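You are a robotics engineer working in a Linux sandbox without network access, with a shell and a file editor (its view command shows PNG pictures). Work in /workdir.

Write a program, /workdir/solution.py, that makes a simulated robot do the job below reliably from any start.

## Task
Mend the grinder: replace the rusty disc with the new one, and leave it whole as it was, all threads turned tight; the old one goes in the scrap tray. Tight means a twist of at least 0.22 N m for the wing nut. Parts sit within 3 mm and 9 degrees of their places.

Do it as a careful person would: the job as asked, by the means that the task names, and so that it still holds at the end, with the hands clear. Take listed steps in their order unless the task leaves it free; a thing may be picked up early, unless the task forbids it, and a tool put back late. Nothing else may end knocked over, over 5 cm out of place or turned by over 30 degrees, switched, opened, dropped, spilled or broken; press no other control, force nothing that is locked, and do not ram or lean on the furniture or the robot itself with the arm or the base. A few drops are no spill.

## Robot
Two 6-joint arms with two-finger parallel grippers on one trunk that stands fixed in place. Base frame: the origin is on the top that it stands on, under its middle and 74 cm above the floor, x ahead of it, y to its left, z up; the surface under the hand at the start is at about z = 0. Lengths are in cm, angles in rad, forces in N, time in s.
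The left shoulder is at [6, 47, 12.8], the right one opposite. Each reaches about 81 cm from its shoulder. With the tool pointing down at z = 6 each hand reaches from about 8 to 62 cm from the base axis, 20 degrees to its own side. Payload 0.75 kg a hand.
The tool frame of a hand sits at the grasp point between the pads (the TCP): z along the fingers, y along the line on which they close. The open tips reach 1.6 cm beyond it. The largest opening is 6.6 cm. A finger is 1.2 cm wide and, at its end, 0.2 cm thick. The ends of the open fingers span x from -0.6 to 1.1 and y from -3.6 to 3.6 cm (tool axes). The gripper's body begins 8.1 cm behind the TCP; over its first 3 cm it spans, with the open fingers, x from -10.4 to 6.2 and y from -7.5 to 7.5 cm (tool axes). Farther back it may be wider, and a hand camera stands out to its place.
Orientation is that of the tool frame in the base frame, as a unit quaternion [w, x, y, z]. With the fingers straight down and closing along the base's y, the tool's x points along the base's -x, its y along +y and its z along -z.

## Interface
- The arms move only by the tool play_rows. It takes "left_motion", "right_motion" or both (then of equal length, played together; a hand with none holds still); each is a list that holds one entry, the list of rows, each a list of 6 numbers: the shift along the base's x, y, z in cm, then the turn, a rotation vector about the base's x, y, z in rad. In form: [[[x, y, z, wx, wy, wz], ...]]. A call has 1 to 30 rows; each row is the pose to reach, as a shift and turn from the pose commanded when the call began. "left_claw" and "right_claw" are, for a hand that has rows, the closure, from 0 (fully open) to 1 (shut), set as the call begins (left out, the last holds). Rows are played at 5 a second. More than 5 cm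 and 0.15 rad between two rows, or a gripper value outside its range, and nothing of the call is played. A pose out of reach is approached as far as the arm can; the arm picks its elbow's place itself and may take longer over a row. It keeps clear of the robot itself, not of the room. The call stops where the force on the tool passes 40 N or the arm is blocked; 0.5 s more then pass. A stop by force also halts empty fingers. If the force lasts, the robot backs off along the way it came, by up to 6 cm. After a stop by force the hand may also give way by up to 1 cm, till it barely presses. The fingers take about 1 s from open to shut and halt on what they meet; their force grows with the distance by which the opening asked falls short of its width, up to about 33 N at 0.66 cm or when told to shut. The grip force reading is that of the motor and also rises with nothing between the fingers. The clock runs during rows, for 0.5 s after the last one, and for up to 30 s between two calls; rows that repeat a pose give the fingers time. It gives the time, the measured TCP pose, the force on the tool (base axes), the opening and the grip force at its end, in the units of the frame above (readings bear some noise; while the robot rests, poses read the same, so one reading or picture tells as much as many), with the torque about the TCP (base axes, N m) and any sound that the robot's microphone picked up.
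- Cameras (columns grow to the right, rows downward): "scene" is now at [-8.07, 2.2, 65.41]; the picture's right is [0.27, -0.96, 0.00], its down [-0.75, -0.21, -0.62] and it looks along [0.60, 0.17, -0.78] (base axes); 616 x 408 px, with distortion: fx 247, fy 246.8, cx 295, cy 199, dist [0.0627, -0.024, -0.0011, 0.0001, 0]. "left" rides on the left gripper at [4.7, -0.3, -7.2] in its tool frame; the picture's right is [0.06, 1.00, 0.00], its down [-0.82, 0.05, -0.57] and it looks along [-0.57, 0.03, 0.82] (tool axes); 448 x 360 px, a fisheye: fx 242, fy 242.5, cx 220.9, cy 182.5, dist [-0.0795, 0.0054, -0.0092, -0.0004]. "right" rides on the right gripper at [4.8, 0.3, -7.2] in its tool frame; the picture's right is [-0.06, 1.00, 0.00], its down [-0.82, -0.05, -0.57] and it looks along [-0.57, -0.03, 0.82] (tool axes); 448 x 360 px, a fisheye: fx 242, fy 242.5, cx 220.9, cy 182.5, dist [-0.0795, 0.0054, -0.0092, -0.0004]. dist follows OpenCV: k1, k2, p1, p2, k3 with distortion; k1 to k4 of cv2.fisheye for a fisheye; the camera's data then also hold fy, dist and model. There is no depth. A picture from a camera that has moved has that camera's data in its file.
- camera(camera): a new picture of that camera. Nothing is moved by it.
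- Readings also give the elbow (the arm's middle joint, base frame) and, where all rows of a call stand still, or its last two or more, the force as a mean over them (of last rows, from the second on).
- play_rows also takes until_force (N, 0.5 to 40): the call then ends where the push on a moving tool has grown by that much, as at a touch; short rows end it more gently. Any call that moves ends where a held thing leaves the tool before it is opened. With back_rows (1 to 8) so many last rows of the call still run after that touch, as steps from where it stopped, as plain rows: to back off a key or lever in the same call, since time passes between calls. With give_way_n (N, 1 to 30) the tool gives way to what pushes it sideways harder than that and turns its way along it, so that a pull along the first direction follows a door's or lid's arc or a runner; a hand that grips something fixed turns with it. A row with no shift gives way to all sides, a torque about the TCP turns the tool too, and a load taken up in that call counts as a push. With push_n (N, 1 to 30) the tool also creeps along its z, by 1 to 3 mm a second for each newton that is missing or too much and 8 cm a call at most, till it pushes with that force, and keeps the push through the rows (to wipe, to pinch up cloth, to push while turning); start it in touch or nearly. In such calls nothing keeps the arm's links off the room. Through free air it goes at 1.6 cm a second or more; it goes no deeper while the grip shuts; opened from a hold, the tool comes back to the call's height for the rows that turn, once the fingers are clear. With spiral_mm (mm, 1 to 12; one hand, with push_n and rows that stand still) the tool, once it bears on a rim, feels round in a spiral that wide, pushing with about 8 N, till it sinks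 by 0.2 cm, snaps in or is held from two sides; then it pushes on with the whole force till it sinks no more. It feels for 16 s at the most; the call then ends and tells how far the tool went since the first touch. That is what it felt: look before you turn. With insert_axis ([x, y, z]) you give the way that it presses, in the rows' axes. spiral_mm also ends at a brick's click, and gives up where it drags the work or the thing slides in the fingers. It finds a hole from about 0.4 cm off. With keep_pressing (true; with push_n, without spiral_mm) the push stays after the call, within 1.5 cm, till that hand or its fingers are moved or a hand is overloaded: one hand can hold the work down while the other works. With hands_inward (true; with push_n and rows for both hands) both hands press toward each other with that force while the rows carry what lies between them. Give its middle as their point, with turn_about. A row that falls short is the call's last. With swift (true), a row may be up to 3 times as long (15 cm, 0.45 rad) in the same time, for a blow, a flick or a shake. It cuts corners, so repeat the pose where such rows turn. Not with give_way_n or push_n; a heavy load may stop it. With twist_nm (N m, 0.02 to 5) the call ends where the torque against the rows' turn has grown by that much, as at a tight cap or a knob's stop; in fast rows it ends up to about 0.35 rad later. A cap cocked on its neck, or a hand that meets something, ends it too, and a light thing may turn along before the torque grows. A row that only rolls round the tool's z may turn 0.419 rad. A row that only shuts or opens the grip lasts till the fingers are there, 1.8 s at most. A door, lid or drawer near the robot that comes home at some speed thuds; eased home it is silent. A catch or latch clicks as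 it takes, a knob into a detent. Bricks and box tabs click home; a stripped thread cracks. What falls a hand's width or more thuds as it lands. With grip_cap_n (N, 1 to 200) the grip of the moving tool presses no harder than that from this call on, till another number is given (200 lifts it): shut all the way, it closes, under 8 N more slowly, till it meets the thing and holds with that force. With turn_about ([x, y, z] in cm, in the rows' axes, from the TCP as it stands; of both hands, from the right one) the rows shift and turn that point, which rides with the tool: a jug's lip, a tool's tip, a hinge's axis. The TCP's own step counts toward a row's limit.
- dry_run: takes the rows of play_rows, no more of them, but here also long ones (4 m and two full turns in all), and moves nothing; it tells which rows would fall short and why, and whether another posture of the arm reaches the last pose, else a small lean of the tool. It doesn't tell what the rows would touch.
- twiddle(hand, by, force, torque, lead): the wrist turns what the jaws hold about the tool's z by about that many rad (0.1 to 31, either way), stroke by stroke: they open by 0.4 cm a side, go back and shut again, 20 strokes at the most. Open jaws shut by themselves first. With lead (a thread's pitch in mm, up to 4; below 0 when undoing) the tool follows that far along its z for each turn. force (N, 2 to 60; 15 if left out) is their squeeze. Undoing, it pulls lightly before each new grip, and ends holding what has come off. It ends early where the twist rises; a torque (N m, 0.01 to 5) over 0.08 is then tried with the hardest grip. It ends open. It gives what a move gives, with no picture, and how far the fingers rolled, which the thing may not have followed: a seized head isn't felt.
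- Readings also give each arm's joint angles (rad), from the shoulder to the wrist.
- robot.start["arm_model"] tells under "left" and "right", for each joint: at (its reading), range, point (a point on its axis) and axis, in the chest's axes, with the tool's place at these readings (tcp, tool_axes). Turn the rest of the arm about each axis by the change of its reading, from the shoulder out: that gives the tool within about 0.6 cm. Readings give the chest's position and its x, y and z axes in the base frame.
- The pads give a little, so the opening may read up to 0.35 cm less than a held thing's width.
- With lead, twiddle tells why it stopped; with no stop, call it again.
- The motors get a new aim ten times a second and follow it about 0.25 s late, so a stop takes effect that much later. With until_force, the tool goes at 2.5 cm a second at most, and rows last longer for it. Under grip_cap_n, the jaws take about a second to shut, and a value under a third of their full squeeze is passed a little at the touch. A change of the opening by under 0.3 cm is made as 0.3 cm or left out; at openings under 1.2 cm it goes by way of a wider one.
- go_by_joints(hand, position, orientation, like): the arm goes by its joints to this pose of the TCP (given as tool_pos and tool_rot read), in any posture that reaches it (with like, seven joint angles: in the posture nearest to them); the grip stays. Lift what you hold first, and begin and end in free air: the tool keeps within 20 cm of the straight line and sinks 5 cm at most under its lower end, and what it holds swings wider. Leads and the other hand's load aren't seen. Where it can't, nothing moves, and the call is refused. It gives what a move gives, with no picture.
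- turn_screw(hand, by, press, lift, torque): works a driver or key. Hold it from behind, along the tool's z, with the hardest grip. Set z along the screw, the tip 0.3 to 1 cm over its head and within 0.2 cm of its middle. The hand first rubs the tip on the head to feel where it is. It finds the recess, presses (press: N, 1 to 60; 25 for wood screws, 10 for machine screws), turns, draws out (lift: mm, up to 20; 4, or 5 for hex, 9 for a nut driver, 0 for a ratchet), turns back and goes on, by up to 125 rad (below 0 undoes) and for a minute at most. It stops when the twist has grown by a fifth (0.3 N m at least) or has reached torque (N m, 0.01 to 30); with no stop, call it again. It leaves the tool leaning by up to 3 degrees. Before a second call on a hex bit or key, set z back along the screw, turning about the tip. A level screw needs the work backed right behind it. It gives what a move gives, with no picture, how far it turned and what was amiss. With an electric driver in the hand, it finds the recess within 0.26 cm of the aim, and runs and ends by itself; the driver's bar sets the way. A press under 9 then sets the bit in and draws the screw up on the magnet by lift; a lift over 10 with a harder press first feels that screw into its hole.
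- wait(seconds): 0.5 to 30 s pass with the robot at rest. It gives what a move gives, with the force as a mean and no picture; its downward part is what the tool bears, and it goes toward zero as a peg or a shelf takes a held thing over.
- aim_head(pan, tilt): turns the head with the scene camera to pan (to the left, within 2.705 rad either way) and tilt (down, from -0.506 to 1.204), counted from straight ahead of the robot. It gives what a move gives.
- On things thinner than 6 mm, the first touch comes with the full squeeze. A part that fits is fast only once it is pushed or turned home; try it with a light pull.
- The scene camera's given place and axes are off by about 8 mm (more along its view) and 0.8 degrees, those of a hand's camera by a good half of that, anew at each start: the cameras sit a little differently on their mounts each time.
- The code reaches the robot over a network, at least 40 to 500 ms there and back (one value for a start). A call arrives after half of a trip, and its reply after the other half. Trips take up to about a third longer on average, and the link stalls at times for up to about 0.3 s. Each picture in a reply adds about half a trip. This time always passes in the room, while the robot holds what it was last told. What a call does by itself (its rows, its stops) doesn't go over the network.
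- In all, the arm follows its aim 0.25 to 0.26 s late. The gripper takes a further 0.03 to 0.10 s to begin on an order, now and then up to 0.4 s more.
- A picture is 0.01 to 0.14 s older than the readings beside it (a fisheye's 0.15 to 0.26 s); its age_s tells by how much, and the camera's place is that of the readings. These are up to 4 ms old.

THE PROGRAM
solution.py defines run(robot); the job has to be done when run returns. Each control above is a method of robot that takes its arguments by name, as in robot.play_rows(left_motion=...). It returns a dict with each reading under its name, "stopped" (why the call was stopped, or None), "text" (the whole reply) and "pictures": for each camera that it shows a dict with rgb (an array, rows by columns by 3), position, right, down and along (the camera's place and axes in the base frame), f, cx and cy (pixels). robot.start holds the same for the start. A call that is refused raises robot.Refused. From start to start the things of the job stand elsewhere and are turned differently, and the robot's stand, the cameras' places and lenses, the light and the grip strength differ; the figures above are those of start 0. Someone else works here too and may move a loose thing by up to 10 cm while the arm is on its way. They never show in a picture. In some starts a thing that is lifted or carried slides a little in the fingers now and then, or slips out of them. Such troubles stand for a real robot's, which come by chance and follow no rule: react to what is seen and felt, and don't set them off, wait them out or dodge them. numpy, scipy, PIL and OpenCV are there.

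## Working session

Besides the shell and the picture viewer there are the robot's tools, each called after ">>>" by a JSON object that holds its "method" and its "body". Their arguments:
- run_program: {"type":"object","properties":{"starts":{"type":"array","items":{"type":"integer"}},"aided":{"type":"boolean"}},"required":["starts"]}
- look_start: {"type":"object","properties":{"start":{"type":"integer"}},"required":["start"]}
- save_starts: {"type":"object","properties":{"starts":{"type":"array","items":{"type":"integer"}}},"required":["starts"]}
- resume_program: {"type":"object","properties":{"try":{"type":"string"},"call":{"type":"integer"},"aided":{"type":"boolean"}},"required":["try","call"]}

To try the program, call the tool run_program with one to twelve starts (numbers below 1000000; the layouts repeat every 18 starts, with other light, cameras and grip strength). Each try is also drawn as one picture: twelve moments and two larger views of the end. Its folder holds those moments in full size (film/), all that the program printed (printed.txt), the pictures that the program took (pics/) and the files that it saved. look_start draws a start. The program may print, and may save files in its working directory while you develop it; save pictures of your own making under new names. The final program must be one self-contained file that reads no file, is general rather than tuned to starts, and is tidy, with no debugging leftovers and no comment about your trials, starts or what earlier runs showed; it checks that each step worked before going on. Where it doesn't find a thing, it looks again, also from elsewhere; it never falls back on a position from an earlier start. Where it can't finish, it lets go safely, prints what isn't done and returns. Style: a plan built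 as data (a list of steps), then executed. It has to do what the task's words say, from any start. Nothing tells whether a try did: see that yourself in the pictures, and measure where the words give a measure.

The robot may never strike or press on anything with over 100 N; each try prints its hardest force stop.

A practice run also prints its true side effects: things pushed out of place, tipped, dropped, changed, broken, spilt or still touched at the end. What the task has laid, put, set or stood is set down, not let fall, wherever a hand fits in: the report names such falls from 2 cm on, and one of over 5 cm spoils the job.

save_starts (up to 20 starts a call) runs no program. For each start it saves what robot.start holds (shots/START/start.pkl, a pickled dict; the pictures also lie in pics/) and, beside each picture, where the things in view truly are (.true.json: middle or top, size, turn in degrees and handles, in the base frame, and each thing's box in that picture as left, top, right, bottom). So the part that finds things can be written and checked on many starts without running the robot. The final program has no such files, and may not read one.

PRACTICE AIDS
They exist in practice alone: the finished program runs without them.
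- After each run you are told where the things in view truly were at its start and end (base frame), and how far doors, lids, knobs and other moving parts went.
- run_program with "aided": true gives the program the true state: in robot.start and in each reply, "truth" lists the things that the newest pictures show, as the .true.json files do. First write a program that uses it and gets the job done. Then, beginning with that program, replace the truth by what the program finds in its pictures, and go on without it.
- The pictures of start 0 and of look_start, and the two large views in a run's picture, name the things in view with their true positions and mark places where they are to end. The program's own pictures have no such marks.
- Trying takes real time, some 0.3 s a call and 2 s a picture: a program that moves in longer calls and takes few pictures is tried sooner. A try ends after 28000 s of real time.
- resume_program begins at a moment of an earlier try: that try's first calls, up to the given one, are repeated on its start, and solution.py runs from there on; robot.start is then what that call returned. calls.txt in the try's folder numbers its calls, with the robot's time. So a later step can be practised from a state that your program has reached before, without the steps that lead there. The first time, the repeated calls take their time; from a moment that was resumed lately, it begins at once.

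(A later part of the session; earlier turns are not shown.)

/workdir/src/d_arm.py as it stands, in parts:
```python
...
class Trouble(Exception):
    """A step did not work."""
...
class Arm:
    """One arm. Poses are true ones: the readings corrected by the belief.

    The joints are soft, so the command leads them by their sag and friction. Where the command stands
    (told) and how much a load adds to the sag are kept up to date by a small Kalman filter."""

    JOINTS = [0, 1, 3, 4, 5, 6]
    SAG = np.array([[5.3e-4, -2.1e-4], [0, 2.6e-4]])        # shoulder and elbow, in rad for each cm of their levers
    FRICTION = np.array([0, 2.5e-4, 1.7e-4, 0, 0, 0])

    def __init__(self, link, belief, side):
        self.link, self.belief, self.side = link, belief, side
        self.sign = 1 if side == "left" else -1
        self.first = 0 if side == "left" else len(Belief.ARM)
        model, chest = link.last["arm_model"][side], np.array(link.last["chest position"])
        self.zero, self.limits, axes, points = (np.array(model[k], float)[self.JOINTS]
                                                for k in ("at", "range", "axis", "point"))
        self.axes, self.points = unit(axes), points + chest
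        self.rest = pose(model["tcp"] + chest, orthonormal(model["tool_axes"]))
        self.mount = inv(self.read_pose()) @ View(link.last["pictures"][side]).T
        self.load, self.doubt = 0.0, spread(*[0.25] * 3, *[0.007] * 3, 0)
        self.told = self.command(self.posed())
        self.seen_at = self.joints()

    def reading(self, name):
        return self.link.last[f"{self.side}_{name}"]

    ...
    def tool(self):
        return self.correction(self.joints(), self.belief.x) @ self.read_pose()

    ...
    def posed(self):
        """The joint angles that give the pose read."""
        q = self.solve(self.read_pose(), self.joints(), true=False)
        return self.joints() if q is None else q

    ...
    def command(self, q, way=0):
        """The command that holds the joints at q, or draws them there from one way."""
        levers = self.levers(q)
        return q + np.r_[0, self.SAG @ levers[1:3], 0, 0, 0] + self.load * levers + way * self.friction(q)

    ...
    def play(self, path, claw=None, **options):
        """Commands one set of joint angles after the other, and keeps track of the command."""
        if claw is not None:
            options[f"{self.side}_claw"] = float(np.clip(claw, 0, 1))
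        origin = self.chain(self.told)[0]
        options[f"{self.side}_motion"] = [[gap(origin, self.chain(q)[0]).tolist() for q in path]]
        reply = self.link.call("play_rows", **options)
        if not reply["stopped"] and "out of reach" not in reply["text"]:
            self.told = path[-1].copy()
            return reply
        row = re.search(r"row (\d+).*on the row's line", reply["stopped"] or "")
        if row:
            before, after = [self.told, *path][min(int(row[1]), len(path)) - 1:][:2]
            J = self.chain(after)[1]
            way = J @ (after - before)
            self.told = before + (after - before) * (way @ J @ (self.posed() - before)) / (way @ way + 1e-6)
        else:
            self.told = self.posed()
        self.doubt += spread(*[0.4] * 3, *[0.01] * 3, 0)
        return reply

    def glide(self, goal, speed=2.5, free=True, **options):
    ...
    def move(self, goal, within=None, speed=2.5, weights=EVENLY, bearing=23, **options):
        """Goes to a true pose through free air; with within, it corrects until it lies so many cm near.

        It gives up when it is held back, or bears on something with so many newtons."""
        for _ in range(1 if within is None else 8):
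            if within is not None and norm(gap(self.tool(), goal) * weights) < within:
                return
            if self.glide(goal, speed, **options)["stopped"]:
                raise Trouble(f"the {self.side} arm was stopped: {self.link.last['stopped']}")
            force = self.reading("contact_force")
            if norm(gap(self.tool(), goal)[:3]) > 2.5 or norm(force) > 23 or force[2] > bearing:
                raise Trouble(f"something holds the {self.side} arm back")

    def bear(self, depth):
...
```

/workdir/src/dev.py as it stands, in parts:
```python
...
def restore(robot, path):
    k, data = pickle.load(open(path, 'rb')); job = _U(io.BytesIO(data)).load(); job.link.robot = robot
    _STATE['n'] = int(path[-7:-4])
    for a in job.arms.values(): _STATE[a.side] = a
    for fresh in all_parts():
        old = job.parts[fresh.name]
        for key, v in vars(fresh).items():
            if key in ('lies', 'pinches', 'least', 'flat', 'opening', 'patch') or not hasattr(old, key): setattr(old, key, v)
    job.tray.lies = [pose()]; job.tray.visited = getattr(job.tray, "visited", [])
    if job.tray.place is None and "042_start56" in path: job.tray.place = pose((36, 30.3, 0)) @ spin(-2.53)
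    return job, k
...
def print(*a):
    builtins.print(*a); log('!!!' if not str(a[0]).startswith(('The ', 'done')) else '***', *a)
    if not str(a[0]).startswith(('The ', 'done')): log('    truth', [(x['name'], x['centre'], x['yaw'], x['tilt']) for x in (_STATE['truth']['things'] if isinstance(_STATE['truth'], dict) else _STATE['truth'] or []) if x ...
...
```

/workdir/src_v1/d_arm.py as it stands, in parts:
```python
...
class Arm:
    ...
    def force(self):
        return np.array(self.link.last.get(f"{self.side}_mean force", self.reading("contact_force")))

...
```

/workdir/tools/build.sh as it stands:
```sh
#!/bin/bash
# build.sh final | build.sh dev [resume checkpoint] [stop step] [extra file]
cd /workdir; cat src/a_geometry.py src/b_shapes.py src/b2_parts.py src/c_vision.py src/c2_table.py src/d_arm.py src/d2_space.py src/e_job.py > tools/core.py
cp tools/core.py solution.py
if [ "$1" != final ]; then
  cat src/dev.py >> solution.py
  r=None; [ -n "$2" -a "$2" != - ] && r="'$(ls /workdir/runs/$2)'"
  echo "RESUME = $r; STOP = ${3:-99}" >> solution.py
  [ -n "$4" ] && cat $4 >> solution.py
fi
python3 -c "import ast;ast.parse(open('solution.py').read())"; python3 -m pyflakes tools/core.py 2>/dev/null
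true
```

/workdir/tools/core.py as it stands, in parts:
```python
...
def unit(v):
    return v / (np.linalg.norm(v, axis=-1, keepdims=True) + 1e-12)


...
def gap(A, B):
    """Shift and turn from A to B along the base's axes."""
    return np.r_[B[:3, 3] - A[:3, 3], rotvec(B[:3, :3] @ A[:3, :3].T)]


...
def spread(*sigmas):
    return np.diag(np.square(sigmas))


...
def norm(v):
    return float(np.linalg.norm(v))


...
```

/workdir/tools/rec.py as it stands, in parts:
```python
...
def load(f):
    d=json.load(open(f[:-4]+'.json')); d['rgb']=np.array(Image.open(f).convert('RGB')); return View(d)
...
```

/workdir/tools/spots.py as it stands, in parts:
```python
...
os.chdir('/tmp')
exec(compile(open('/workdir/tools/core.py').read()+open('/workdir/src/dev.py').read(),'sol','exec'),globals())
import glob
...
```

```bash
cd /workdir && cat runs/051_start82/printed.txt | head -30 | cut -c1-200; n=$(grep -n "RESULT\|> screw_on left" runs/051_start82/log.txt | head -1 | cut -d: -f1); awk -v n=$n 'NR>=n && NR<n+130' runs/051_start82/log.txt | cut -c1-250
```

```text
DROPPED 265 [([26.0, 25.1, 2.3], 10.0, 13)]
RESULT 289 ('scrap', 'rusty disc') True [([25.4, 29.0, 1.4], 0.0, 0)] 43
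DROPPED 310 [([30.1, 32.3, 2.6], 13.0, 18)]
RESULT 334 ('scrap', 'rusty disc') True [([25.2, 29.5, 1.4], -1.0, 0)] 44
DROPPED 356 [([22.2, 17.5, 2.1], 13.0, 16)]
scrap rusty disc: the jaws did not close on the rusty disc
RESULT 404 ('scrap', 'rusty disc') True [([25.3, 29.2, 1.4], 5.0, 0)] 97
DROPPED 422 [([24.5, 24.2, 2.5], -28.0, 16)]
RESULT 447 ('scrap', 'rusty disc') True [([25.2, 29.3, 1.4], 0.0, 0)] 53
RESULT 483 ('fit', 'new disc') True [([25.2, 29.3, 1.4], 0.0, 0)] 118
RESULT 514 ('fit', 'brass collar') True [([25.2, 29.3, 1.4], 0.0, 0)] 173
RESULT 547 ('fit', 'red yoke') True [([25.2, 29.3, 1.4], 0.0, 0)] 256
screw_on left nut: there is no room to lay the left nut down
screw_on left nut: the left hand cannot reach [15.1 13.8  6.8]
screw_on left nut: the left hand cannot reach [15.1 13.8  6.8]
screw_on left nut: the left hand cannot reach [15.1 13.8  6.8]
screw_on left nut: the left hand cannot reach [15.1 13.8  6.8]
screw_on left nut: the left hand cannot reach [15.1 13.8  6.8]
screw_on left nut: the left hand cannot reach [15.1 13.8  6.8]
screw_on left nut: the left hand cannot reach [15.1 13.8  6.8]
screw_on left nut: the left hand cannot reach [15.1 13.8  6.8]
screw_on left nut: the left hand cannot reach [15.1 13.8  6.8]
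screw_on left nut: the left hand cannot reach [15.1 13.8  6.8]
screw_on left nut: the left hand cannot reach [15.1 13.8  6.8]
screw_on left nut: the left hand cannot reach [15.1 13.8  6.8]
screw_on left nut: the left hand cannot reach [15.1 13.8  6.8]
RESULT 588 ('screw_on', 'left nut') False [([25.2, 29.3, 1.4], 0.0, 0)] 394
empty_hands: the left hand cannot reach [15.1 13.8  6.8]
empty_hands: the left hand cannot reach [15.1 13.8  6.8]
empty_hands: the left hand cannot reach [15.1 13.8  6.8]
> screw_on left nut
> start_thread left nut
> pick_up left nut
> find left nut 
> examine left nut  
> travel  
#548 t1078 play l n6 [-0.04 0.06 2.27 0.00 -0.00 -0.01]  -> [22.39 0.96 23.07] lean 0.7 hd -90 F [1.70 -5.30 2.40] Tz 0.03 op 3.96 gf 0.0  
#549 t1082 play l n21 [-4.69 16.19 -0.82 0.05 0.09 1.57]  -> [17.90 17.22 22.98] lean 0.0 hd -0 F [0.70 -0.40 0.00] Tz 0.03 op 3.96 gf 0.1  
#550 t1085 play l n11 [0.21 -0.16 -14.97 0.00 -0.00 0.02]  -> [17.87 17.19 7.94] lean 0.1 hd 0 F [0.10 -2.80 -1.30] Tz 0.02 op 3.96 gf 0.1  
#551 camera left
   best(F0 at [17.90 17.27 0.00]) NUT score 0.11 n 241 strain 3.0 step [-0.51 0.43 0.19 -0.01 -0.16 27.71] sd [0.02 0.10 0.24 1.07 0.71 0.54] [18.50 17.58 0.19] lean 0.2 hd -85
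   fit NUT score 0.11 n 239 strain 0.1 step [-0.00 0.03 0.11 0.01 -0.10 0.11] sd [0.02 0.10 0.24 1.07 0.73 0.55] [18.53 17.59 0.11] lean 0.1 hd -85
   best(F0 at [17.02 12.21 0.00]) NUT score 0.67 n 230 strain 0.5 step [-0.03 0.21 -0.05 0.26 -0.54 174.92] sd [0.02 0.05 0.11 0.68 0.62 0.46] [16.91 12.40 -0.05] lean 0.4 hd -164
   fit NUT score 0.67 n 231 strain 0.1 step [0.00 0.00 -0.05 -0.30 -0.20 0.02] sd [0.02 0.05 0.11 0.69 0.62 0.46] [16.91 12.40 -0.05] lean 0.4 hd -164
> choose_grip  left nut 
#552 t1089 play l n1 [0.00 0.00 0.00 0.00 0.00 0.00] {'grip_cap_n': 200, 'left_claw': 0.54} -> [17.92 17.17 7.93] lean 0.1 hd 0 F [0.24 -1.10 -0.44] Tz 0.04 op 3.03 gf 0.0  
> travel  
#553 t1092 play l n12 [-0.24 0.16 15.04 -0.00 0.01 -0.02]  -> [17.77 17.28 23.15] lean 0.1 hd 0 F [0.70 -0.60 0.00] Tz -0.01 op 3.03 gf 0.0  
#554 t1096 play l n20 [-0.76 -4.27 0.41 -0.42 -0.61 -1.20]  -> [16.82 12.88 23.17] lean 35.5 hd -74 F [-0.20 2.70 -2.30] Tz 0.01 op 3.03 gf 0.2  
#555 t1100 play l n13 [0.65 -0.15 -18.33 0.01 -0.02 0.03]  -> [16.85 12.67 4.75] lean 35.5 hd -74 F [-0.40 -1.00 -0.30] Tz -0.02 op 3.03 gf 0.0  
#556 camera left
   fit joined score 0.47 n 494 strain 1.4 step [0.03 0.03 0.03 -0.02 0.12 0.29] sd [0.03 0.03 0.01 0.12 0.12 0.16] [22.46 1.11 -0.04] lean 0.2 hd 0
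   fit NUT score 0.58 n 293 strain 1.7 step [0.00 0.15 -0.08 -0.77 0.06 0.22] sd [0.01 0.05 0.04 0.42 0.42 0.28] [16.97 12.27 -0.13] lean 1.0 hd -164
#557 t1103 play l n9 [0.19 0.05 -1.79 0.00 -0.00 0.01] {'until_force': 20} -> [16.90 12.70 2.98] lean 35.5 hd -74 F [-0.10 -3.00 -0.60] Tz -0.04 op 3.03 gf 0.1  
#558 camera left
   fit joined score 0.48 n 405 strain 1.5 step [-0.00 0.01 0.02 -0.24 0.09 -0.03] sd [0.03 0.03 0.01 0.11 0.13 0.19] [22.45 1.11 -0.04] lean 0.3 hd 0
   fit NUT score 0.51 n 346 strain 6.3 step [0.01 0.01 0.00 -1.50 0.13 -0.78] sd [0.01 0.05 0.03 0.30 0.35 0.20] [16.97 12.32 -0.09] lean 2.2 hd -164
#559 t1110 play l n29 [-0.78 0.04 -1.39 0.00 0.03 -0.02] {'until_force': 20} -> [16.42 12.62 1.86] lean 34.8 hd -74 F [0.80 -1.60 0.10] Tz 0.01 op 3.03 gf 0.1  
#560 t1116 play l n26 [-0.00 0.00 -0.00 0.00 0.00 -0.00] {'until_force': 20} -> [15.85 12.35 1.90] lean 35.1 hd -75 F [0.50 -1.80 -0.50] Tz 0.11 op 3.03 gf 0.1  
#561 t1118 play l n8 [-0.20 0.24 -0.47 0.03 -0.03 0.01] {'until_force': 20} -> [15.69 12.16 1.95] lean 35.8 hd -75 F [0.30 0.50 0.40] Tz -0.11 op 3.03 gf 0.0  
#562 t1125 play l n30 [0.20 -0.24 0.47 -0.03 0.03 -0.01] {'until_force': 20} -> [15.91 12.32 1.89] lean 34.9 hd -75 F [-0.50 -2.50 -1.00] Tz 0.08 op 3.03 gf 0.0  
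#563 t1127 play l n6 [-0.17 0.15 -0.44 0.02 -0.03 0.01] {'until_force': 20} -> [15.69 12.21 1.96] lean 35.8 hd -75 F [0.50 3.30 3.40] Tz -0.12 op 3.03 gf 0.0  
#564 t1134 play l n30 [0.17 -0.15 0.44 -0.02 0.03 -0.01] {'until_force': 20} -> [15.85 12.29 1.88] lean 35.0 hd -75 F [0.10 -3.40 -0.30] Tz 0.12 op 3.03 gf 0.0  
#565 t1136 play l n7 [-0.22 0.15 -0.46 0.02 -0.03 0.01] {'until_force': 20} -> [15.65 12.12 1.95] lean 35.8 hd -75 F [-1.90 0.10 0.20] Tz 0.06 op 3.03 gf 0.1  
#566 t1142 play l n30 [0.22 -0.15 0.46 -0.02 0.03 -0.01] {'until_force': 20} -> [15.85 12.32 1.88] lean 35.0 hd -75 F [0.40 -3.60 -1.40] Tz 0.06 op 3.03 gf 0.0  
#567 t1144 play l n6 [-0.23 0.13 -0.43 0.02 -0.03 0.01] {'until_force': 20} -> [15.62 12.15 1.94] lean 35.7 hd -75 F [-0.30 1.80 3.10] Tz -0.16 op 3.03 gf 0.0  
#568 t1151 play l n30 [0.23 -0.13 0.43 -0.02 0.03 -0.01] {'until_force': 20} -> [15.86 12.30 1.87] lean 34.9 hd -75 F [-0.50 -2.50 0.10] Tz 0.07 op 3.03 gf 0.1  
#569 t1152 play l n4 [-0.20 -0.02 -0.02 0.02 -0.03 0.01] {'until_force': 20} -> [15.57 12.17 1.97] lean 35.7 hd -75 F [1.30 -1.10 0.20] Tz -0.07 op 3.03 gf 0.0  
#570 t1159 play l n30 [0.20 0.03 0.02 -0.02 0.03 -0.01] {'until_force': 20} -> [15.84 12.37 1.89] lean 35.1 hd -75 F [-0.70 -1.70 -0.50] Tz 0.09 op 3.03 gf 0.1  
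#571 t1162 play l n10 [-0.20 0.25 -0.48 0.02 -0.04 0.02] {'until_force': 20} -> [15.75 12.24 1.93] lean 35.9 hd -75 F [0.70 1.40 5.10] Tz -0.16 op 3.03 gf 0.0  
#572 t1168 play l n30 [0.20 -0.25 0.48 -0.02 0.04 -0.02] {'until_force': 20} -> [15.89 12.38 1.86] lean 34.9 hd -75 F [0.20 -2.20 -0.20] Tz -0.03 op 3.03 gf 0.0  
> take  left nut  
#573 t1170 play l n1 [0.00 0.00 0.00 0.00 0.00 0.00] {'grip_cap_n': 30, 'left_claw': 1.0} -> [15.90 12.39 1.86] lean 34.9 hd -75 F [1.19 -3.08 -0.18] Tz -0.04 op 1.29 gf 32.7  
#574 t1172 play l n11 [-0.27 -0.40 1.29 0.00 -0.02 -0.00] {'until_force': 18} -> [15.67 11.55 3.46] lean 37.5 hd -75 F [0.70 0.70 -0.80] Tz -0.09 op 1.29 gf 33.3  
< take None [([16.1, 11.3, 2.5], 107.0, 3), ([15.4, -18.5, 1.0], -22.0, 0)] [([20.0, 1.0, 8.6], -90.0, 0)]
> free_spot  left nut
#575 camera scene
   fit joined score 0.65 n 616 strain 3.1 step [0.94 -0.99 0.42 0.37 -0.79 -0.17] sd [0.07 0.05 0.13 0.22 0.24 0.21] [23.42 0.11 0.35] lean 0.8 hd -0
!!! screw_on left nut: there is no room to lay the left nut down
    truth [('wing nut', [16.1, 11.3, 2.5], 107.0, 3), ('wing nut', [15.4, -18.5, 1.0], -22.0, 0)]
> recover 
#576 t1203 play l n1 [0.00 0.00 0.00 0.00 0.00 0.00] {'grip_cap_n': 30, 'left_claw': 1.0} -> [15.81 11.45 3.64] lean 37.8 hd -75 F [0.37 -0.20 -0.46] Tz -0.02 op 1.29 gf 32.9  
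!!! screw_on left nut: the left hand cannot reach [15.1 13.8  6.8]
    truth [('wing nut', [16.2, 11.2, 2.7], 107.0, 3), ('wing nut', [15.4, -18.5, 1.0], -22.0, 0)]
> recover 
#577 t1204 play l n1 [0.00 0.00 0.00 0.00 0.00 0.00] {'grip_cap_n': 30, 'left_claw': 1.0} -> [15.81 11.45 3.64] lean 37.8 hd -75 F [0.15 -0.20 -0.23] Tz -0.01 op 1.29 gf 33.1  
!!! screw_on left nut: the left hand cannot reach [15.1 13.8  6.8]
    truth [('wing nut', [16.2, 11.2, 2.7], 107.0, 3), ('wing nut', [15.4, -18.5, 1.0], -22.0, 0)]
> recover 
#578 t1205 play l n1 [0.00 0.00 0.00 0.00 0.00 0.00] {'grip_cap_n': 30, 'left_claw': 1.0} -> [15.81 11.45 3.64] lean 37.8 hd -75 F [-0.10 0.13 -0.18] Tz -0.03 op 1.29 gf 33.2  
!!! screw_on left nut: the left hand cannot reach [15.1 13.8  6.8]
    truth [('wing nut', [16.2, 11.2, 2.7], 107.0, 3), ('wing nut', [15.4, -18.5, 1.0], -22.0, 0)]
> recover 
#579 t1206 play l n1 [0.00 0.00 0.00 0.00 0.00 0.00] {'grip_cap_n': 30, 'left_claw': 1.0} -> [15.81 11.45 3.65] lean 37.8 hd -75 F [0.17 -0.13 -0.30] Tz -0.01 op 1.29 gf 32.6  
!!! screw_on left nut: the left hand cannot reach [15.1 13.8  6.8]
    truth [('wing nut', [16.2, 11.2, 2.7], 107.0, 3), ('wing nut', [15.4, -18.5, 1.0], -22.0, 0)]
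> recover 
#580 t1207 play l n1 [0.00 0.00 0.00 0.00 0.00 0.00] {'grip_cap_n': 30, 'left_claw': 1.0} -> [15.81 11.45 3.65] lean 37.8 hd -75 F [-0.09 0.06 -0.20] Tz -0.07 op 1.29 gf 32.6  
!!! screw_on left nut: the left hand cannot reach [15.1 13.8  6.8]
    truth [('wing nut', [16.2, 11.2, 2.7], 107.0, 3), ('wing nut', [15.4, -18.5, 1.0], -22.0, 0)]
> recover 
#581 t1208 play l n1 [0.00 0.00 0.00 0.00 0.00 0.00] {'grip_cap_n': 30, 'left_claw': 1.0} -> [15.81 11.45 3.65] lean 37.8 hd -75 F [0.16 0.15 -0.31] Tz -0.02 op 1.29 gf 33.8  
!!! screw_on left nut: the left hand cannot reach [15.1 13.8  6.8]
    truth [('wing nut', [16.2, 11.2, 2.7], 107.0, 3), ('wing nut', [15.4, -18.5, 1.0], -22.0, 0)]
> recover 
#582 t1208 play l n1 [0.00 0.00 0.00 0.00 0.00 0.00] {'grip_cap_n': 30, 'left_claw': 1.0} -> [15.82 11.45 3.65] lean 37.8 hd -75 F [0.06 -0.19 -0.37] Tz -0.01 op 1.29 gf 33.1  
!!! screw_on left nut: the left hand cannot reach [15.1 13.8  6.8]
    truth [('wing nut', [16.2, 11.2, 2.7], 107.0, 3), ('wing nut', [15.4, -18.5, 1.0], -22.0, 0)]
> recover 
#583 t1209 play l n1 [0.00 0.00 0.00 0.00 0.00 0.00] {'grip_cap_n': 30, 'left_claw': 1.0} -> [15.82 11.45 3.65] lean 37.8 hd -75 F [0.73 -0.06 -0.49] Tz -0.02 op 1.29 gf 33.3  
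!!! screw_on left nut: the left hand cannot reach [15.1 13.8  6.8]
    truth [('wing nut', [16.2, 11.2, 2.7], 107.0, 3), ('wing nut', [15.4, -18.5, 1.0], -22.0, 0)]
> recover 
#584 t1210 play l n1 [0.00 0.00 0.00 0.00 0.00 0.00] {'grip_cap_n': 30, 'left_claw': 1.0} -> [15.82 11.45 3.65] lean 37.8 hd -75 F [-0.04 -0.17 -0.53] Tz -0.05 op 1.29 gf 32.9  
!!! screw_on left nut: the left hand cannot reach [15.1 13.8  6.8]
    truth [('wing nut', [16.2, 11.2, 2.7], 107.0, 3), ('wing nut', [15.4, -18.5, 1.0], -22.0, 0)]
> recover 
#585 t1211 play l n1 [0.00 0.00 0.00 0.00 0.00 0.00] {'grip_cap_n': 30, 'left_claw': 1.0} -> [15.82 11.45 3.65] lean 37.8 hd -75 F [-0.08 -0.29 -0.21] Tz 0.01 op 1.29 gf 33.6  
!!! screw_on left nut: the left hand cannot reach [15.1 13.8  6.8]
    truth [('wing nut', [16.2, 11.2, 2.7], 107.0, 3), ('wing nut', [15.4, -18.5, 1.0], -22.0, 0)]
> recover 
#586 t1212 play l n1 [0.00 0.00 0.00 0.00 0.00 0.00] {'grip_cap_n': 30, 'left_claw': 1.0} -> [15.82 11.45 3.66] lean 37.8 hd -75 F [-0.11 -0.34 -0.34] Tz -0.01 op 1.29 gf 32.8  
!!! screw_on left nut: the left hand cannot reach [15.1 13.8  6.8]
    truth [('wing nut', [16.2, 11.2, 2.7], 107.0, 3), ('wing nut', [15.4, -18.5, 1.0], -22.0, 0)]
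> recover 
#587 t1213 play l n1 [0.00 0.00 0.00 0.00 0.00 0.00] {'grip_cap_n': 30, 'left_claw': 1.0} -> [15.82 11.45 3.66] lean 37.8 hd -75 F [-0.03 -0.13 -0.14] Tz 0.0 op 1.29 gf 33.0  
!!! screw_on left nut: the left hand cannot reach [15.1 13.8  6.8]
    truth [('wing nut', [16.2, 11.2, 2.7], 107.0, 3), ('wing nut', [15.4, -18.5, 1.0], -22.0, 0)]
> recover 
#588 t1214 play l n1 [0.00 0.00 0.00 0.00 0.00 0.00] {'grip_cap_n': 30, 'left_claw': 1.0} -> [15.82 11.45 3.66] lean 37.8 hd -75 F [0.26 -0.07 -0.18] Tz -0.02 op 1.29 gf 32.7  
!!! screw_on left nut: the left hand cannot reach [15.1 13.8  6.8]
    truth [('wing nut', [16.2, 11.2, 2.7], 107.0, 3), ('wing nut', [15.4, -18.5, 1.0], -22.0, 0)]
> recover 
#589 t1214 play l n1 [0.00 0.00 0.00 0.00 0.00 0.00] {'grip_cap_n': 30, 'left_claw': 1.0} -> [15.82 11.45 3.66] lean 37.8 hd -75 F [0.19 0.06 -0.35] Tz -0.02 op 1.29 gf 32.9  
!!! empty_hands: the left hand cannot reach [15.1 13.8  6.8]
    truth []
> recover 
#590 t1215 play l n1 [0.00 0.00 0.00 0.00 0.00 0.00] {'grip_cap_n': 30, 'left_claw': 1.0} -> [15.82 11.45 3.66] lean 37.8 hd -75 F [-0.02 -0.32 -0.02] Tz 0.0 op 1.29 gf 33.3  
!!! empty_hands: the left hand cannot reach [15.1 13.8  6.8]
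    truth []
> recover 
#591 t1216 play l n1 [0.00 0.00 0.00 0.00 0.00 0.00] {'grip_cap_n': 30, 'left_claw': 1.0} -> [15.83 11.45 3.66] lean 37.8 hd -75 F [0.50 0.01 -0.02] Tz 0.03 op 1.29 gf 33.2  
!!! empty_hands: the left hand cannot reach [15.1 13.8  6.8]
    truth []
> recover 
#592 t1217 play l n1 [0.00 0.00 0.00 0.00 0.00 0.00] {'grip_cap_n': 30, 'left_claw': 1.0} -> [15.83 11.45 3.66] lean 37.8 hd -75 F [0.24 -0.21 -0.25] Tz -0.01 op 1.29 gf 32.9  
!!! empty_hands: the left hand cannot reach [15.1 13.8  6.8]
    truth []
> recover 
#593 t1218 play l n1 [0.00 0.00 0.00 0.00 0.00 0.00] {'grip_cap_n': 30, 'left_claw': 1.0} -> [15.83 11.45 3.66] lean 37.8 hd -75 F [-0.16 -0.21 -0.01] Tz 0.01 op 1.29 gf 33.0  
!!! empty_hands: the left hand cannot reach [15.1 13.8  6.8]
    truth []
> recover 
#594 t1219 play l n1 [0.00 0.00 0.00 0.00 0.00 0.00] {'grip_cap_n': 30, 'left_claw': 1.0} -> [15.83 11.45 3.66] lean 37.8 hd -75 F [-0.08 -0.42 -0.10] Tz -0.01 op 1.29 gf 33.2  
!!! empty_hands: the left hand cannot reach [15.1 13.8  6.8]
    truth []
> recover 
#595 t1219 play l n1 [0.00 0.00 0.00 0.00 0.00 0.00] {'grip_cap_n': 30, 'left_claw': 1.0} -> [15.83 11.45 3.67] lean 37.8 hd -75 F [-0.06 0.20 -0.11] Tz -0.01 op 1.29 gf 33.1  
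!!! empty_hands: the left hand cannot reach [15.1 13.8  6.8]
    truth []
```

View /workdir/runs/051_start82/film.png

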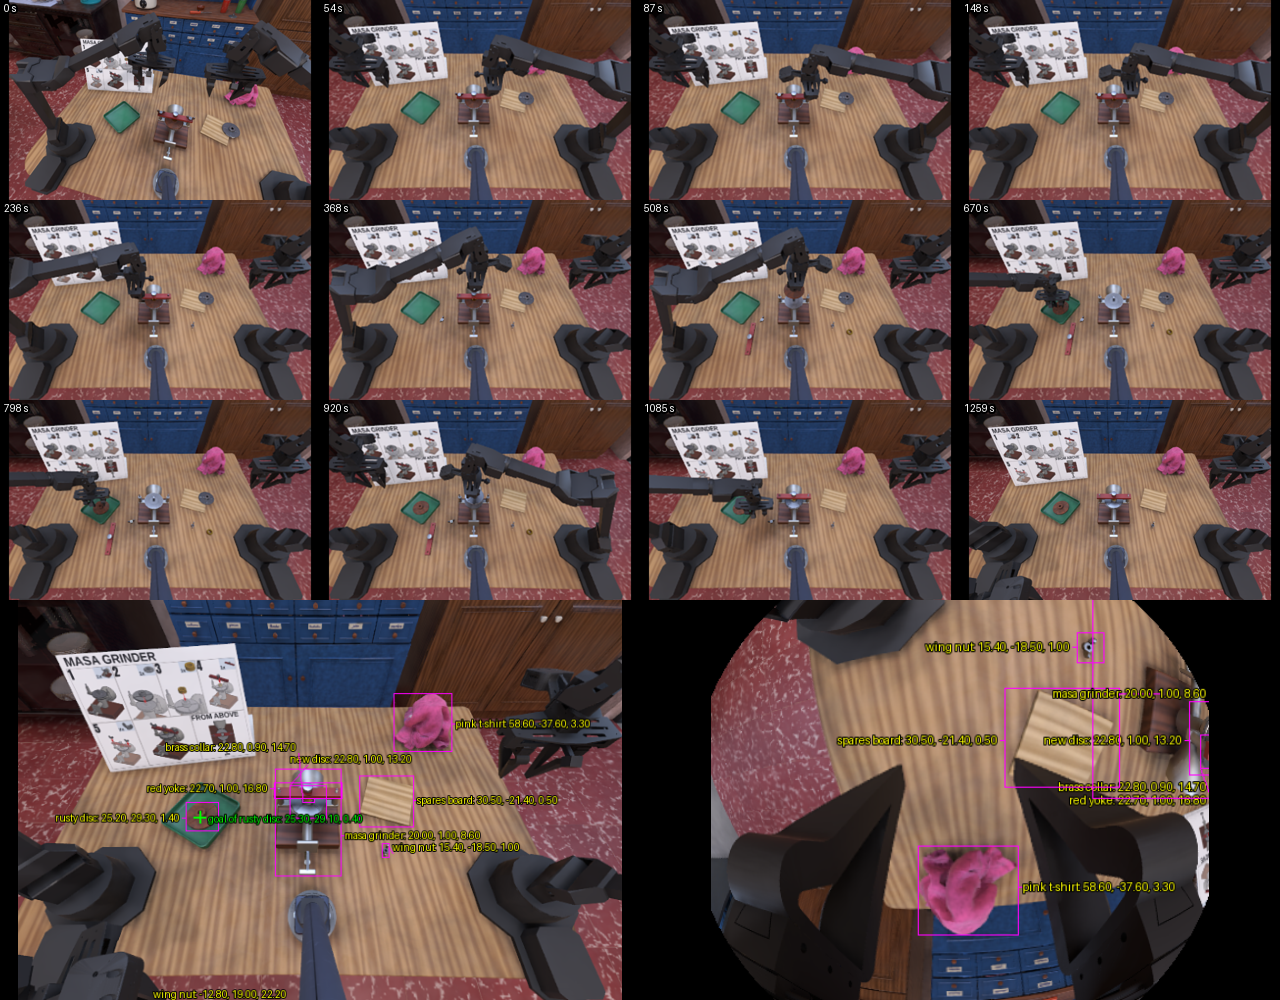

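```bash
cd /workdir && cat > /tmp/j.py <<'E'
import pickle,numpy as np
np.set_printoptions(precision=2,suppress=True,linewidth=200)
ev=pickle.load(open('runs/051_start82/events.pkl','rb'))
for e in ev:
    if e['kind']=='play' and (552<=e['n']<=576 or e['n']>600):
        print(e['n'],e['side'][0],'joints',e['joints'],'posed',e['posed'],'told',e['told'],len(e['path']), e['tool'][:3,3])
m=pickle.load(open('shots/0/start.pkl','rb'))['arm_model']['left']
for k in m: print(k, np.array(m[k]))
E
python3 /tmp/j.py
```

```text
552 l joints [ 1.18 -0.01  2.1   0.04  1.03  1.17] posed [ 1.18 -0.01  2.1   0.05  1.03  1.17] told [ 1.18 -0.02  2.09  0.04  1.03  1.17] 1 [17.92 17.17  7.93]
553 l joints [ 1.18 -0.14  1.72  0.04  1.54  1.17] posed [ 1.18 -0.14  1.72  0.05  1.54  1.17] told [ 1.18 -0.15  1.71  0.05  1.53  1.17] 12 [17.77 17.28 23.15]
554 l joints [ 1.23 -0.39  2.08  0.08  0.81 -0.08] posed [ 1.23 -0.39  2.08  0.08  0.81 -0.08] told [ 1.24 -0.4   2.07  0.07  0.8  -0.07] 20 [16.82 12.88 23.17]
555 l joints [ 1.24 -0.07  2.47  0.17  0.1  -0.17] posed [ 1.24 -0.07  2.47  0.18  0.1  -0.19] told [ 1.24 -0.09  2.47  0.2   0.1  -0.2 ] 13 [16.85 12.67  4.75]
557 l joints [ 1.24 -0.02  2.49  0.43  0.02 -0.44] posed [ 1.24 -0.02  2.49  0.43  0.02 -0.43] told [ 1.24 -0.03  2.48  0.43  0.02 -0.44] 9 [16.9  12.7   2.98]
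559 l joints [ 1.26  0.02  2.5   0.24 -0.01 -0.23] posed [ 1.26  0.02  2.5   0.26 -0.01 -0.25] told [ 1.24  0.01  2.5  -1.23 -0.05  1.22] 29 [16.42 12.62  1.86]
560 l joints [ 1.27  0.02  2.5   1.06 -0.   -1.05] posed [ 1.27  0.02  2.5   1.06 -0.   -1.05] told [ 1.24  0.01  2.5  -1.23 -0.05  1.22] 26 [15.85 12.35  1.9 ]
561 l joints [ 1.3   0.02  2.5   1.51 -0.05 -1.5 ] posed [ 1.3   0.02  2.5   1.51 -0.06 -1.49] told [ 1.28  0.02  2.5   0.76 -0.02 -0.75] 8 [15.69 12.16  1.95]
562 l joints [ 1.27  0.02  2.49  0.94 -0.01 -0.93] posed [ 1.27  0.02  2.49  0.94 -0.01 -0.93] told [ 1.24  0.01  2.5  -1.23 -0.05  1.22] 30 [15.91 12.32  1.89]
563 l joints [ 1.3   0.02  2.5   1.49 -0.05 -1.47] posed [ 1.3   0.02  2.5   1.47 -0.05 -1.45] told [ 1.27  0.02  2.5   0.68 -0.02 -0.67] 6 [15.69 12.21  1.96]
564 l joints [ 1.27  0.02  2.49  0.97 -0.01 -0.96] posed [ 1.27  0.02  2.49  0.97 -0.01 -0.96] told [ 1.24  0.01  2.5  -1.23 -0.05  1.22] 30 [15.85 12.29  1.88]
565 l joints [ 1.3   0.02  2.5   1.48 -0.06 -1.46] posed [ 1.3   0.02  2.5   1.48 -0.06 -1.46] told [ 1.28  0.02  2.5   0.63 -0.02 -0.62] 7 [15.65 12.12  1.95]
566 l joints [ 1.27  0.02  2.49  0.84 -0.01 -0.83] posed [ 1.27  0.02  2.49  0.96 -0.01 -0.95] told [ 1.24  0.01  2.5  -1.23 -0.05  1.22] 30 [15.85 12.32  1.88]
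567 l joints [ 1.3   0.02  2.5   1.51 -0.06 -1.48] posed [ 1.3   0.02  2.5   1.52 -0.06 -1.5 ] told [ 1.28  0.02  2.5   0.71 -0.02 -0.7 ] 6 [15.62 12.15  1.94]
568 l joints [ 1.27  0.02  2.49  0.85 -0.   -0.84] posed [ 1.27  0.02  2.49  0.81 -0.   -0.81] told [ 1.24  0.01  2.5  -1.23 -0.05  1.22] 30 [15.86 12.3   1.87]
569 l joints [ 1.3   0.02  2.5   1.6  -0.05 -1.58] posed [ 1.3   0.02  2.5   1.62 -0.05 -1.61] told [ 1.27  0.01  2.49  0.76 -0.01 -0.75] 4 [15.57 12.17  1.97]
570 l joints [ 1.27  0.02  2.5   1.04 -0.01 -1.03] posed [ 1.27  0.02  2.5   1.21 -0.01 -1.21] told [ 1.24  0.01  2.5  -1.23 -0.05  1.22] 30 [15.84 12.37  1.89]
571 l joints [ 1.3   0.02  2.5   1.44 -0.06 -1.42] posed [ 1.3   0.02  2.5   1.41 -0.06 -1.39] told [ 1.28  0.02  2.5   0.69 -0.03 -0.68] 10 [15.75 12.24  1.93]
572 l joints [ 1.27  0.02  2.49  0.79 -0.01 -0.79] posed [ 1.27  0.02  2.49  0.78 -0.01 -0.77] told [ 1.24  0.01  2.5  -1.23 -0.05  1.22] 30 [15.89 12.38  1.86]
573 l joints [ 1.27  0.02  2.49  0.79 -0.01 -0.79] posed [ 1.27  0.02  2.49  0.72 -0.01 -0.71] told [ 1.24  0.01  2.5  -1.23 -0.05  1.22] 1 [15.9  12.39  1.86]
574 l joints [ 1.3  -0.01  2.48  2.32 -0.05 -2.31] posed [ 1.3  -0.01  2.48  2.32 -0.05 -2.3 ] told [ 1.27 -0.02  2.48  0.3   0.03 -0.3 ] 11 [15.67 11.55  3.46]
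576 l joints [ 1.3  -0.02  2.48  2.34 -0.06 -2.33] posed [ 1.3  -0.02  2.48  2.35 -0.05 -2.33] told [ 1.27 -0.02  2.48  0.3   0.03 -0.3 ] 1 [15.81 11.45  3.64]
601 l joints [ 1.3  -0.02  2.48  2.34 -0.06 -2.33] posed [ 1.3  -0.02  2.48  2.37 -0.06 -2.35] told [ 1.27 -0.02  2.48  0.3   0.03 -0.3 ] 1 [15.83 11.45  3.67]
602 l joints [ 1.3  -0.02  2.48  2.34 -0.06 -2.33] posed [ 1.3  -0.02  2.48  2.37 -0.06 -2.35] told [ 1.27 -0.02  2.48  0.3   0.03 -0.3 ] 1 [15.83 11.45  3.67]
603 l joints [ 1.3  -0.02  2.48  2.25 -0.06 -2.23] posed [ 1.3  -0.02  2.48  2.26 -0.06 -2.24] told [ 1.3  -0.02  2.48  2.26 -0.06 -2.24] 15 [15.72 11.36  3.71]
604 l joints [ 1.3  -0.02  2.48  2.23 -0.06 -2.22] posed [ 1.3  -0.02  2.48  2.23 -0.06 -2.22] told [ 1.15  0.01  2.47  2.71  0.03 -2.82] 1 [15.73 11.35  3.73]
605 l joints [ 1.48 -0.21  2.51  2.82 -0.26 -2.66] posed [ 1.48 -0.21  2.51  2.81 -0.26 -2.66] told [ 1.31 -0.19  2.53  3.01 -0.17 -2.99] 16 [10.29 13.16  7.3 ]
606 l joints [ 1.48 -0.21  2.51  2.81 -0.26 -2.66] posed [ 1.48 -0.21  2.51  2.81 -0.26 -2.66] told [ 1.31 -0.19  2.53  3.01 -0.17 -2.99] 1 [10.29 13.16  7.31]
607 l joints [ 1.67 -0.36  2.49  2.83 -0.48 -2.54] posed [ 1.67 -0.36  2.49  2.84 -0.48 -2.54] told [ 1.5  -0.38  2.52  2.93 -0.41 -2.77] 12 [ 5.32 15.11 10.69]
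608 l joints [ 1.67 -0.36  2.49  2.83 -0.48 -2.54] posed [ 1.67 -0.36  2.49  2.83 -0.48 -2.53] told [ 1.5  -0.38  2.52  2.93 -0.41 -2.77] 1 [ 5.31 15.1  10.7 ]
609 l joints [ 1.88 -0.45  2.41  2.83 -0.7  -2.4 ] posed [ 1.88 -0.45  2.41  2.83 -0.7  -2.39] told [ 1.71 -0.51  2.48  2.89 -0.64 -2.58] 12 [ 0.41 16.66 14.48]
610 l joints [ 1.88 -0.45  2.41  2.83 -0.7  -2.4 ] posed [ 1.88 -0.45  2.41  2.83 -0.7  -2.39] told [ 1.71 -0.51  2.48  2.89 -0.64 -2.58] 1 [ 0.41 16.66 14.48]
611 l joints [ 2.07 -0.48  2.29  2.83 -0.89 -2.27] posed [ 2.07 -0.48  2.29  2.83 -0.89 -2.27] told [ 1.93 -0.57  2.37  2.85 -0.86 -2.41] 12 [-4.26 18.09 18.14]
612 l joints [ 2.07 -0.48  2.29  2.83 -0.89 -2.27] posed [ 2.07 -0.48  2.29  2.83 -0.89 -2.27] told [ 1.93 -0.57  2.37  2.85 -0.86 -2.41] 1 [-4.26 18.09 18.14]
613 l joints [ 2.24 -0.45  2.14  2.83 -1.05 -2.16] posed [ 2.24 -0.45  2.14  2.83 -1.05 -2.17] told [ 2.12 -0.56  2.24  2.84 -1.04 -2.27] 12 [-8.89 19.38 21.84]
614 l joints [ 2.24 -0.45  2.14  2.83 -1.05 -2.16] posed [ 2.24 -0.45  2.14  2.84 -1.05 -2.17] told [ 2.12 -0.56  2.24  2.84 -1.04 -2.27] 1 [-8.85 19.41 21.82]
615 l joints [ 2.34 -0.37  2.02  2.84 -1.1  -2.09] posed [ 2.34 -0.37  2.02  2.84 -1.1  -2.09] told [ 2.25 -0.47  2.12  2.84 -1.1  -2.16] 7 [-13.18  19.25  23.29]
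616 l joints [ 2.34 -0.37  2.02  2.84 -1.1  -2.09] posed [ 2.34 -0.37  2.02  2.84 -1.1  -2.09] told [ 2.25 -0.47  2.12  2.84 -1.1  -2.16] 1 [-13.18  19.25  23.28]
617 l joints [ 2.34 -0.37  2.02  2.84 -1.1  -2.09] posed [ 2.34 -0.37  2.02  2.84 -1.1  -2.09] told [ 2.25 -0.47  2.12  2.84 -1.1  -2.16] 1 [-13.18  19.25  23.28]
618 l joints [ 2.34 -0.37  2.02  2.84 -1.1  -2.09] posed [ 2.34 -0.37  2.02  2.84 -1.1  -2.09] told [ 2.25 -0.47  2.12  2.84 -1.1  -2.16] 1 [-13.18  19.25  23.28]
619 l joints [ 2.34 -0.37  2.02  2.84 -1.1  -2.09] posed [ 2.34 -0.37  2.02  2.84 -1.1  -2.09] told [ 2.25 -0.47  2.12  2.84 -1.1  -2.16] 1 [-13.18  19.25  23.27]
620 l joints [ 2.34 -0.36  2.02  2.84 -1.1  -2.09] posed [ 2.34 -0.36  2.02  2.84 -1.11 -2.09] told [ 2.25 -0.47  2.12  2.84 -1.1  -2.16] 1 [-13.18  19.25  23.27]
621 l joints [ 2.34 -0.36  2.02  2.84 -1.1  -2.09] posed [ 2.34 -0.36  2.02  2.84 -1.11 -2.09] told [ 2.25 -0.47  2.12  2.84 -1.1  -2.16] 1 [-13.18  19.25  23.27]
622 l joints [ 2.34 -0.36  2.02  2.84 -1.1  -2.09] posed [ 2.34 -0.36  2.02  2.84 -1.11 -2.09] told [ 2.25 -0.47  2.12  2.84 -1.1  -2.16] 1 [-13.17  19.25  23.26]
at [1.05 0.28 0.   0.92 0.   1.95 1.04]
range [[-3.05  3.05]
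 [-1.82  1.22]
 [ 0.    0.  ]
 [ 0.03  3.11]
 [-3.05  3.05]
 [-1.83  2.2 ]
 [-3.05  3.05]]
point [[ 6.   47.   -4.8 ]
 [ 6.   47.    0.  ]
 [ 6.   47.    0.  ]
 [13.03 34.75 27.13]
 [22.34 18.55 34.25]
 [26.99 10.44 37.81]
 [26.89 10.58 27.34]]
axis [[ 0.    0.   -1.  ]
 [ 0.87  0.5   0.  ]
 [ 0.    0.    0.  ]
 [ 0.87  0.5   0.  ]
 [-0.47  0.81 -0.36]
 [ 0.87  0.5  -0.  ]
 [ 0.01 -0.01  1.  ]]
slides [False False False False False False False]
tcp [26.8  10.7  17.84]
tool_axes [[-1.    0.01  0.01]
 [ 0.01  1.    0.01]
 [-0.01  0.01 -1.  ]]
```

```bash
cd /workdir && cat > /tmp/j.py <<'E'
import pickle,numpy as np,glob
np.set_printoptions(precision=2,suppress=True,linewidth=200)
for f in sorted(glob.glob('runs/0[345]*/events.pkl')):
    try: ev=pickle.load(open(f,'rb'))
    except Exception as e: continue
    P=[e for e in ev if e['kind']=='play']
    if not P: continue
    q=np.array([e['joints'] for e in P])
    low=[(e['n'],round(e['joints'][4],2),round(float(np.abs(e['told']-e['posed'])[:5].max()),2)) for e in P if e['joints'][4]<0.4]
    if low: print(f.split('/')[1], q.min(0), q.max(0), len(low), sorted(low,key=lambda x:x[1])[:6])
E
python3 /tmp/j.py
```

```text
033_start35 [ 0.25 -0.58  0.92 -0.54  0.33 -2.93] [1.82 0.54 2.59 1.09 2.07 2.98] 10 [(282, np.float64(0.33), 0.01), (283, np.float64(0.33), 0.01), (281, np.float64(0.35), 0.01), (284, np.float64(0.36), 0.01), (285, np.float64(0.36), 0.01), (286, np.float64(0.38), 0.0)]
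034_start35 [ 0.48 -0.76  1.15 -1.25  0.08 -2.49] [2.   0.46 2.98 2.43 1.98 2.99] 6 [(449, np.float64(0.08), 0.09), (452, np.float64(0.13), 0.02), (453, np.float64(0.13), 0.02), (451, np.float64(0.14), 0.01), (454, np.float64(0.17), 0.02), (260, np.float64(0.38), 0.01)]
037_start43 [ 0.26 -0.57  0.56 -0.01  0.37 -2.86] [1.38 0.66 2.51 0.26 1.95 2.89] 1 [(251, np.float64(0.37), 0.01)]
043_start56 [ 0.06 -0.66  1.15 -1.77  0.3  -2.92] [1.99 0.61 2.77 2.23 2.16 2.96] 12 [(385, np.float64(0.3), 0.02), (388, np.float64(0.3), 0.02), (389, np.float64(0.3), 0.01), (387, np.float64(0.31), 0.05), (218, np.float64(0.33), 0.02), (220, np.float64(0.33), 0.03)]
044_start56 [ 0.6  -0.65  0.94 -2.74  0.23 -2.74] [1.92 0.86 2.77 2.04 2.17 2.86] 13 [(1205, np.float64(0.23), 0.02), (1208, np.float64(0.31), 0.01), (1207, np.float64(0.32), 0.02), (1219, np.float64(0.32), 0.02), (1212, np.float64(0.35), 0.0), (1214, np.float64(0.35), 0.03)]
045_start56 [ 0.52 -0.57  0.38 -2.1   0.28 -2.67] [1.67 0.96 2.72 2.06 2.16 2.59] 14 [(294, np.float64(0.28), 0.01), (295, np.float64(0.28), 0.01), (296, np.float64(0.28), 0.03), (293, np.float64(0.29), 0.02), (292, np.float64(0.3), 0.01), (297, np.float64(0.3), 0.02)]
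046_start56 [ 0.52 -0.6   0.44 -1.74  0.28 -2.88] [1.99 0.76 2.73 2.53 2.16 2.9 ] 5 [(297, np.float64(0.28), 0.02), (298, np.float64(0.28), 0.02), (299, np.float64(0.31), 0.0), (300, np.float64(0.31), 0.02), (439, np.float64(0.38), 0.02)]
051_start82 [ 0.39 -0.58  0.57 -0.32 -1.1  -2.66] [2.34 0.66 2.53 2.84 1.94 2.33] 65 [(615, np.float64(-1.1), 0.11), (616, np.float64(-1.1), 0.11), (617, np.float64(-1.1), 0.11), (618, np.float64(-1.1), 0.11), (619, np.float64(-1.1), 0.11), (620, np.float64(-1.1), 0.11)]
```

```bash
cd /workdir && python3 - <<'E'
p='src/d_arm.py'; s=open(p).read()
def sub(a,b):
    global s
    assert s.count(a)==1,(a,s.count(a)); s=s.replace(a,b)
sub('''        self.axes, self.points = unit(axes), points + chest
''','''        self.axes, self.points, self.limits[4, 0] = unit(axes), points + chest, self.LEAST_BEND
''')
sub('''    FRICTION = np.array([0, 2.5e-4, 1.7e-4, 0, 0, 0])
''','''    FRICTION = np.array([0, 2.5e-4, 1.7e-4, 0, 0, 0])
    LEAST_BEND = 0.2                                        # a straighter wrist is singular
''')
sub('''            self.told = before + (after - before) * (way @ J @ (self.posed() - before)) / (way @ way + 1e-6)
        else:
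            self.told = self.posed()
        self.doubt += spread(*[0.4] * 3, *[0.01] * 3, 0)
        return reply
''','''            self.guess_command(before + (after - before) * (way @ J @ (self.posed() - before)) / (way @ way + 1e-6))
        else:
            self.guess_command(self.posed())
        return reply

    def guess_command(self, q):
        self.told, self.doubt = q, self.doubt + spread(*[0.4] * 3, *[0.01] * 3, 0)
''')
sub('''            force = self.reading("contact_force")
            if norm(gap(self.tool(), goal)[:3]) > 2.5 or norm(force) > 23 or force[2] > bearing:
                raise Trouble(f"something holds the {self.side} arm back")
''','''            force, astray = self.reading("contact_force"), norm(gap(self.tool(), goal)[:3]) > 2.5
            if astray and norm(force) < 10:
                self.guess_command(self.command(self.posed()))
                raise Trouble(f"the {self.side} arm did not get where it was sent")
            if astray or norm(force) > 23 or force[2] > bearing:
                raise Trouble(f"something holds the {self.side} arm back")
''')
open(p,'w').write(s)
p='src/dev.py'; s=open(p).read()
sub("    for a in job.arms.values(): _STATE[a.side] = a\n","    for a in job.arms.values(): _STATE[a.side] = a; a.limits[4, 0] = a.LEAST_BEND\n")
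open(p,'w').write(s)
E
ls runs/051_start82; grep -n "checkpoint\|^#54[5-8]" runs/051_start82/log.txt | cut -c1-150; head -3 runs/051_start82/calls.txt; tail -3 runs/051_start82/calls.txt
```

```text
calls.txt
cp_289.pkl
cp_334.pkl
cp_404.pkl
events.pkl
film
film.png
log.txt
pics
printed.txt
solution.py
92:=== checkpoint after step 6 call 289
191:=== checkpoint after step 6 call 334
334:=== checkpoint after step 6 call 404
619:#545 t1073 play l n1 [0.00 0.00 0.00 0.00 0.00 0.00] {'grip_cap_n': 200, 'left_claw': 0.4} -> [22.39 0.87 17.15] lean 0.6 hd -90 F [-0.44 0.67 -1.
620:#546 t1075 play l n8 [-0.02 0.18 3.12 0.01 0.00 -0.01]  -> [22.40 0.81 20.63] lean 0.6 hd -90 F [1.10 -1.50 -0.60] Tz -0.02 op 3.96 gf 0.0  
621:#547 camera left
633:#548 t1078 play l n6 [-0.04 0.06 2.27 0.00 -0.00 -0.01]  -> [22.39 0.96 23.07] lean 0.7 hd -90 F [1.70 -5.30 2.40] Tz 0.03 op 3.96 gf 0.0  
1 3.7 s play_rows
2 7.3 s play_rows
3 8.5 s aim_head
620 1256.0 s play_rows
621 1257.3 s play_rows
622 1258.6 s play_rows
```

```bash
cd /workdir && tools/build.sh dev 051_start82/cp_404.pkl
```

```text
(no output)
```

>>> {"method": "resume_program", "body": {"try": "051_start82", "call": 404, "aided": true}}

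```text
start 82: the program ran to its end; ended at 1513 s after 370 calls; force stops 0; side effects: mill scrap was pushed out of place; picture: runs/052_start82/film.png
truly, at the start (base frame, cm): new disc middle [31.2, -28.2, 1.9], turned 124.0 degrees; brass collar middle [22.8, 1.0, 14.7], turned -90.0 degrees; red yoke middle [22.8, 1.0, 16.8], turned -90.0 degrees; wing nut middle [22.8, 7.2, 17.3], turned -90.0 degrees; wing nut middle [22.8, -5.2, 17.3], turned -90.0 degrees; rusty disc middle [22.8, 1.0, 13.2], turned -90.0 degrees; mill scrap top [25.3, 29.1, 0.4], turned -120.0 degrees; masa grinder middle [20.0, 1.0, 8.6], turned -90.0 degrees; spares board middle [30.5, -21.4, 0.5], turned -107.0 degrees; scrap tray middle [25.3, 29.1, 1.1], turned -120.0 degrees; masa grinder leaflet middle [52.5, 39.6, 13.3], turned -80.0 degrees
truly, at the end (base frame, cm): new disc middle [22.8, 0.9, 13.2], turned -180.0 degrees; brass collar middle [22.8, 1.0, 14.7], turned 23.0 degrees; red yoke middle [22.7, 0.9, 16.8], turned -90.0 degrees; wing nut middle [22.8, 7.2, 17.3], turned 61.0 degrees; wing nut middle [22.8, -5.2, 17.3], turned -159.0 degrees; rusty disc middle [29.3, 35.2, 1.4], turned 2.0 degrees; mill scrap top [29.3, 35.1, 0.4], turned -110.0 degrees; scrap tray middle [29.3, 35.1, 1.1], turned -110.0 degrees; spares board middle [30.5, -21.4, 0.5], turned -107.0 degrees; masa grinder leaflet middle [52.5, 39.6, 13.3], turned -80.0 degrees; masa grinder middle [20.0, 1.0, 8.6], turned -90.0 degrees; pink t-shirt middle [58.6, -37.6, 3.3], its own corners (two of the hem, then the upper outer ends) [[49.3, -39.8, 0.6], [57.9, -41.7, 0.2], [66.4, -44.7, 0.2], [54.7, -28.3, 0.1]], the middle of its top edge [67.5, -34.1, 1.5], 22%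 lying open
scrap rusty disc: the left arm did not get where it was sent
screw_on left nut: the left nut did not take the thread
The left nut is tight at 0.44 N m.
The right nut is tight at 0.33 N m.
done 1512.5
```

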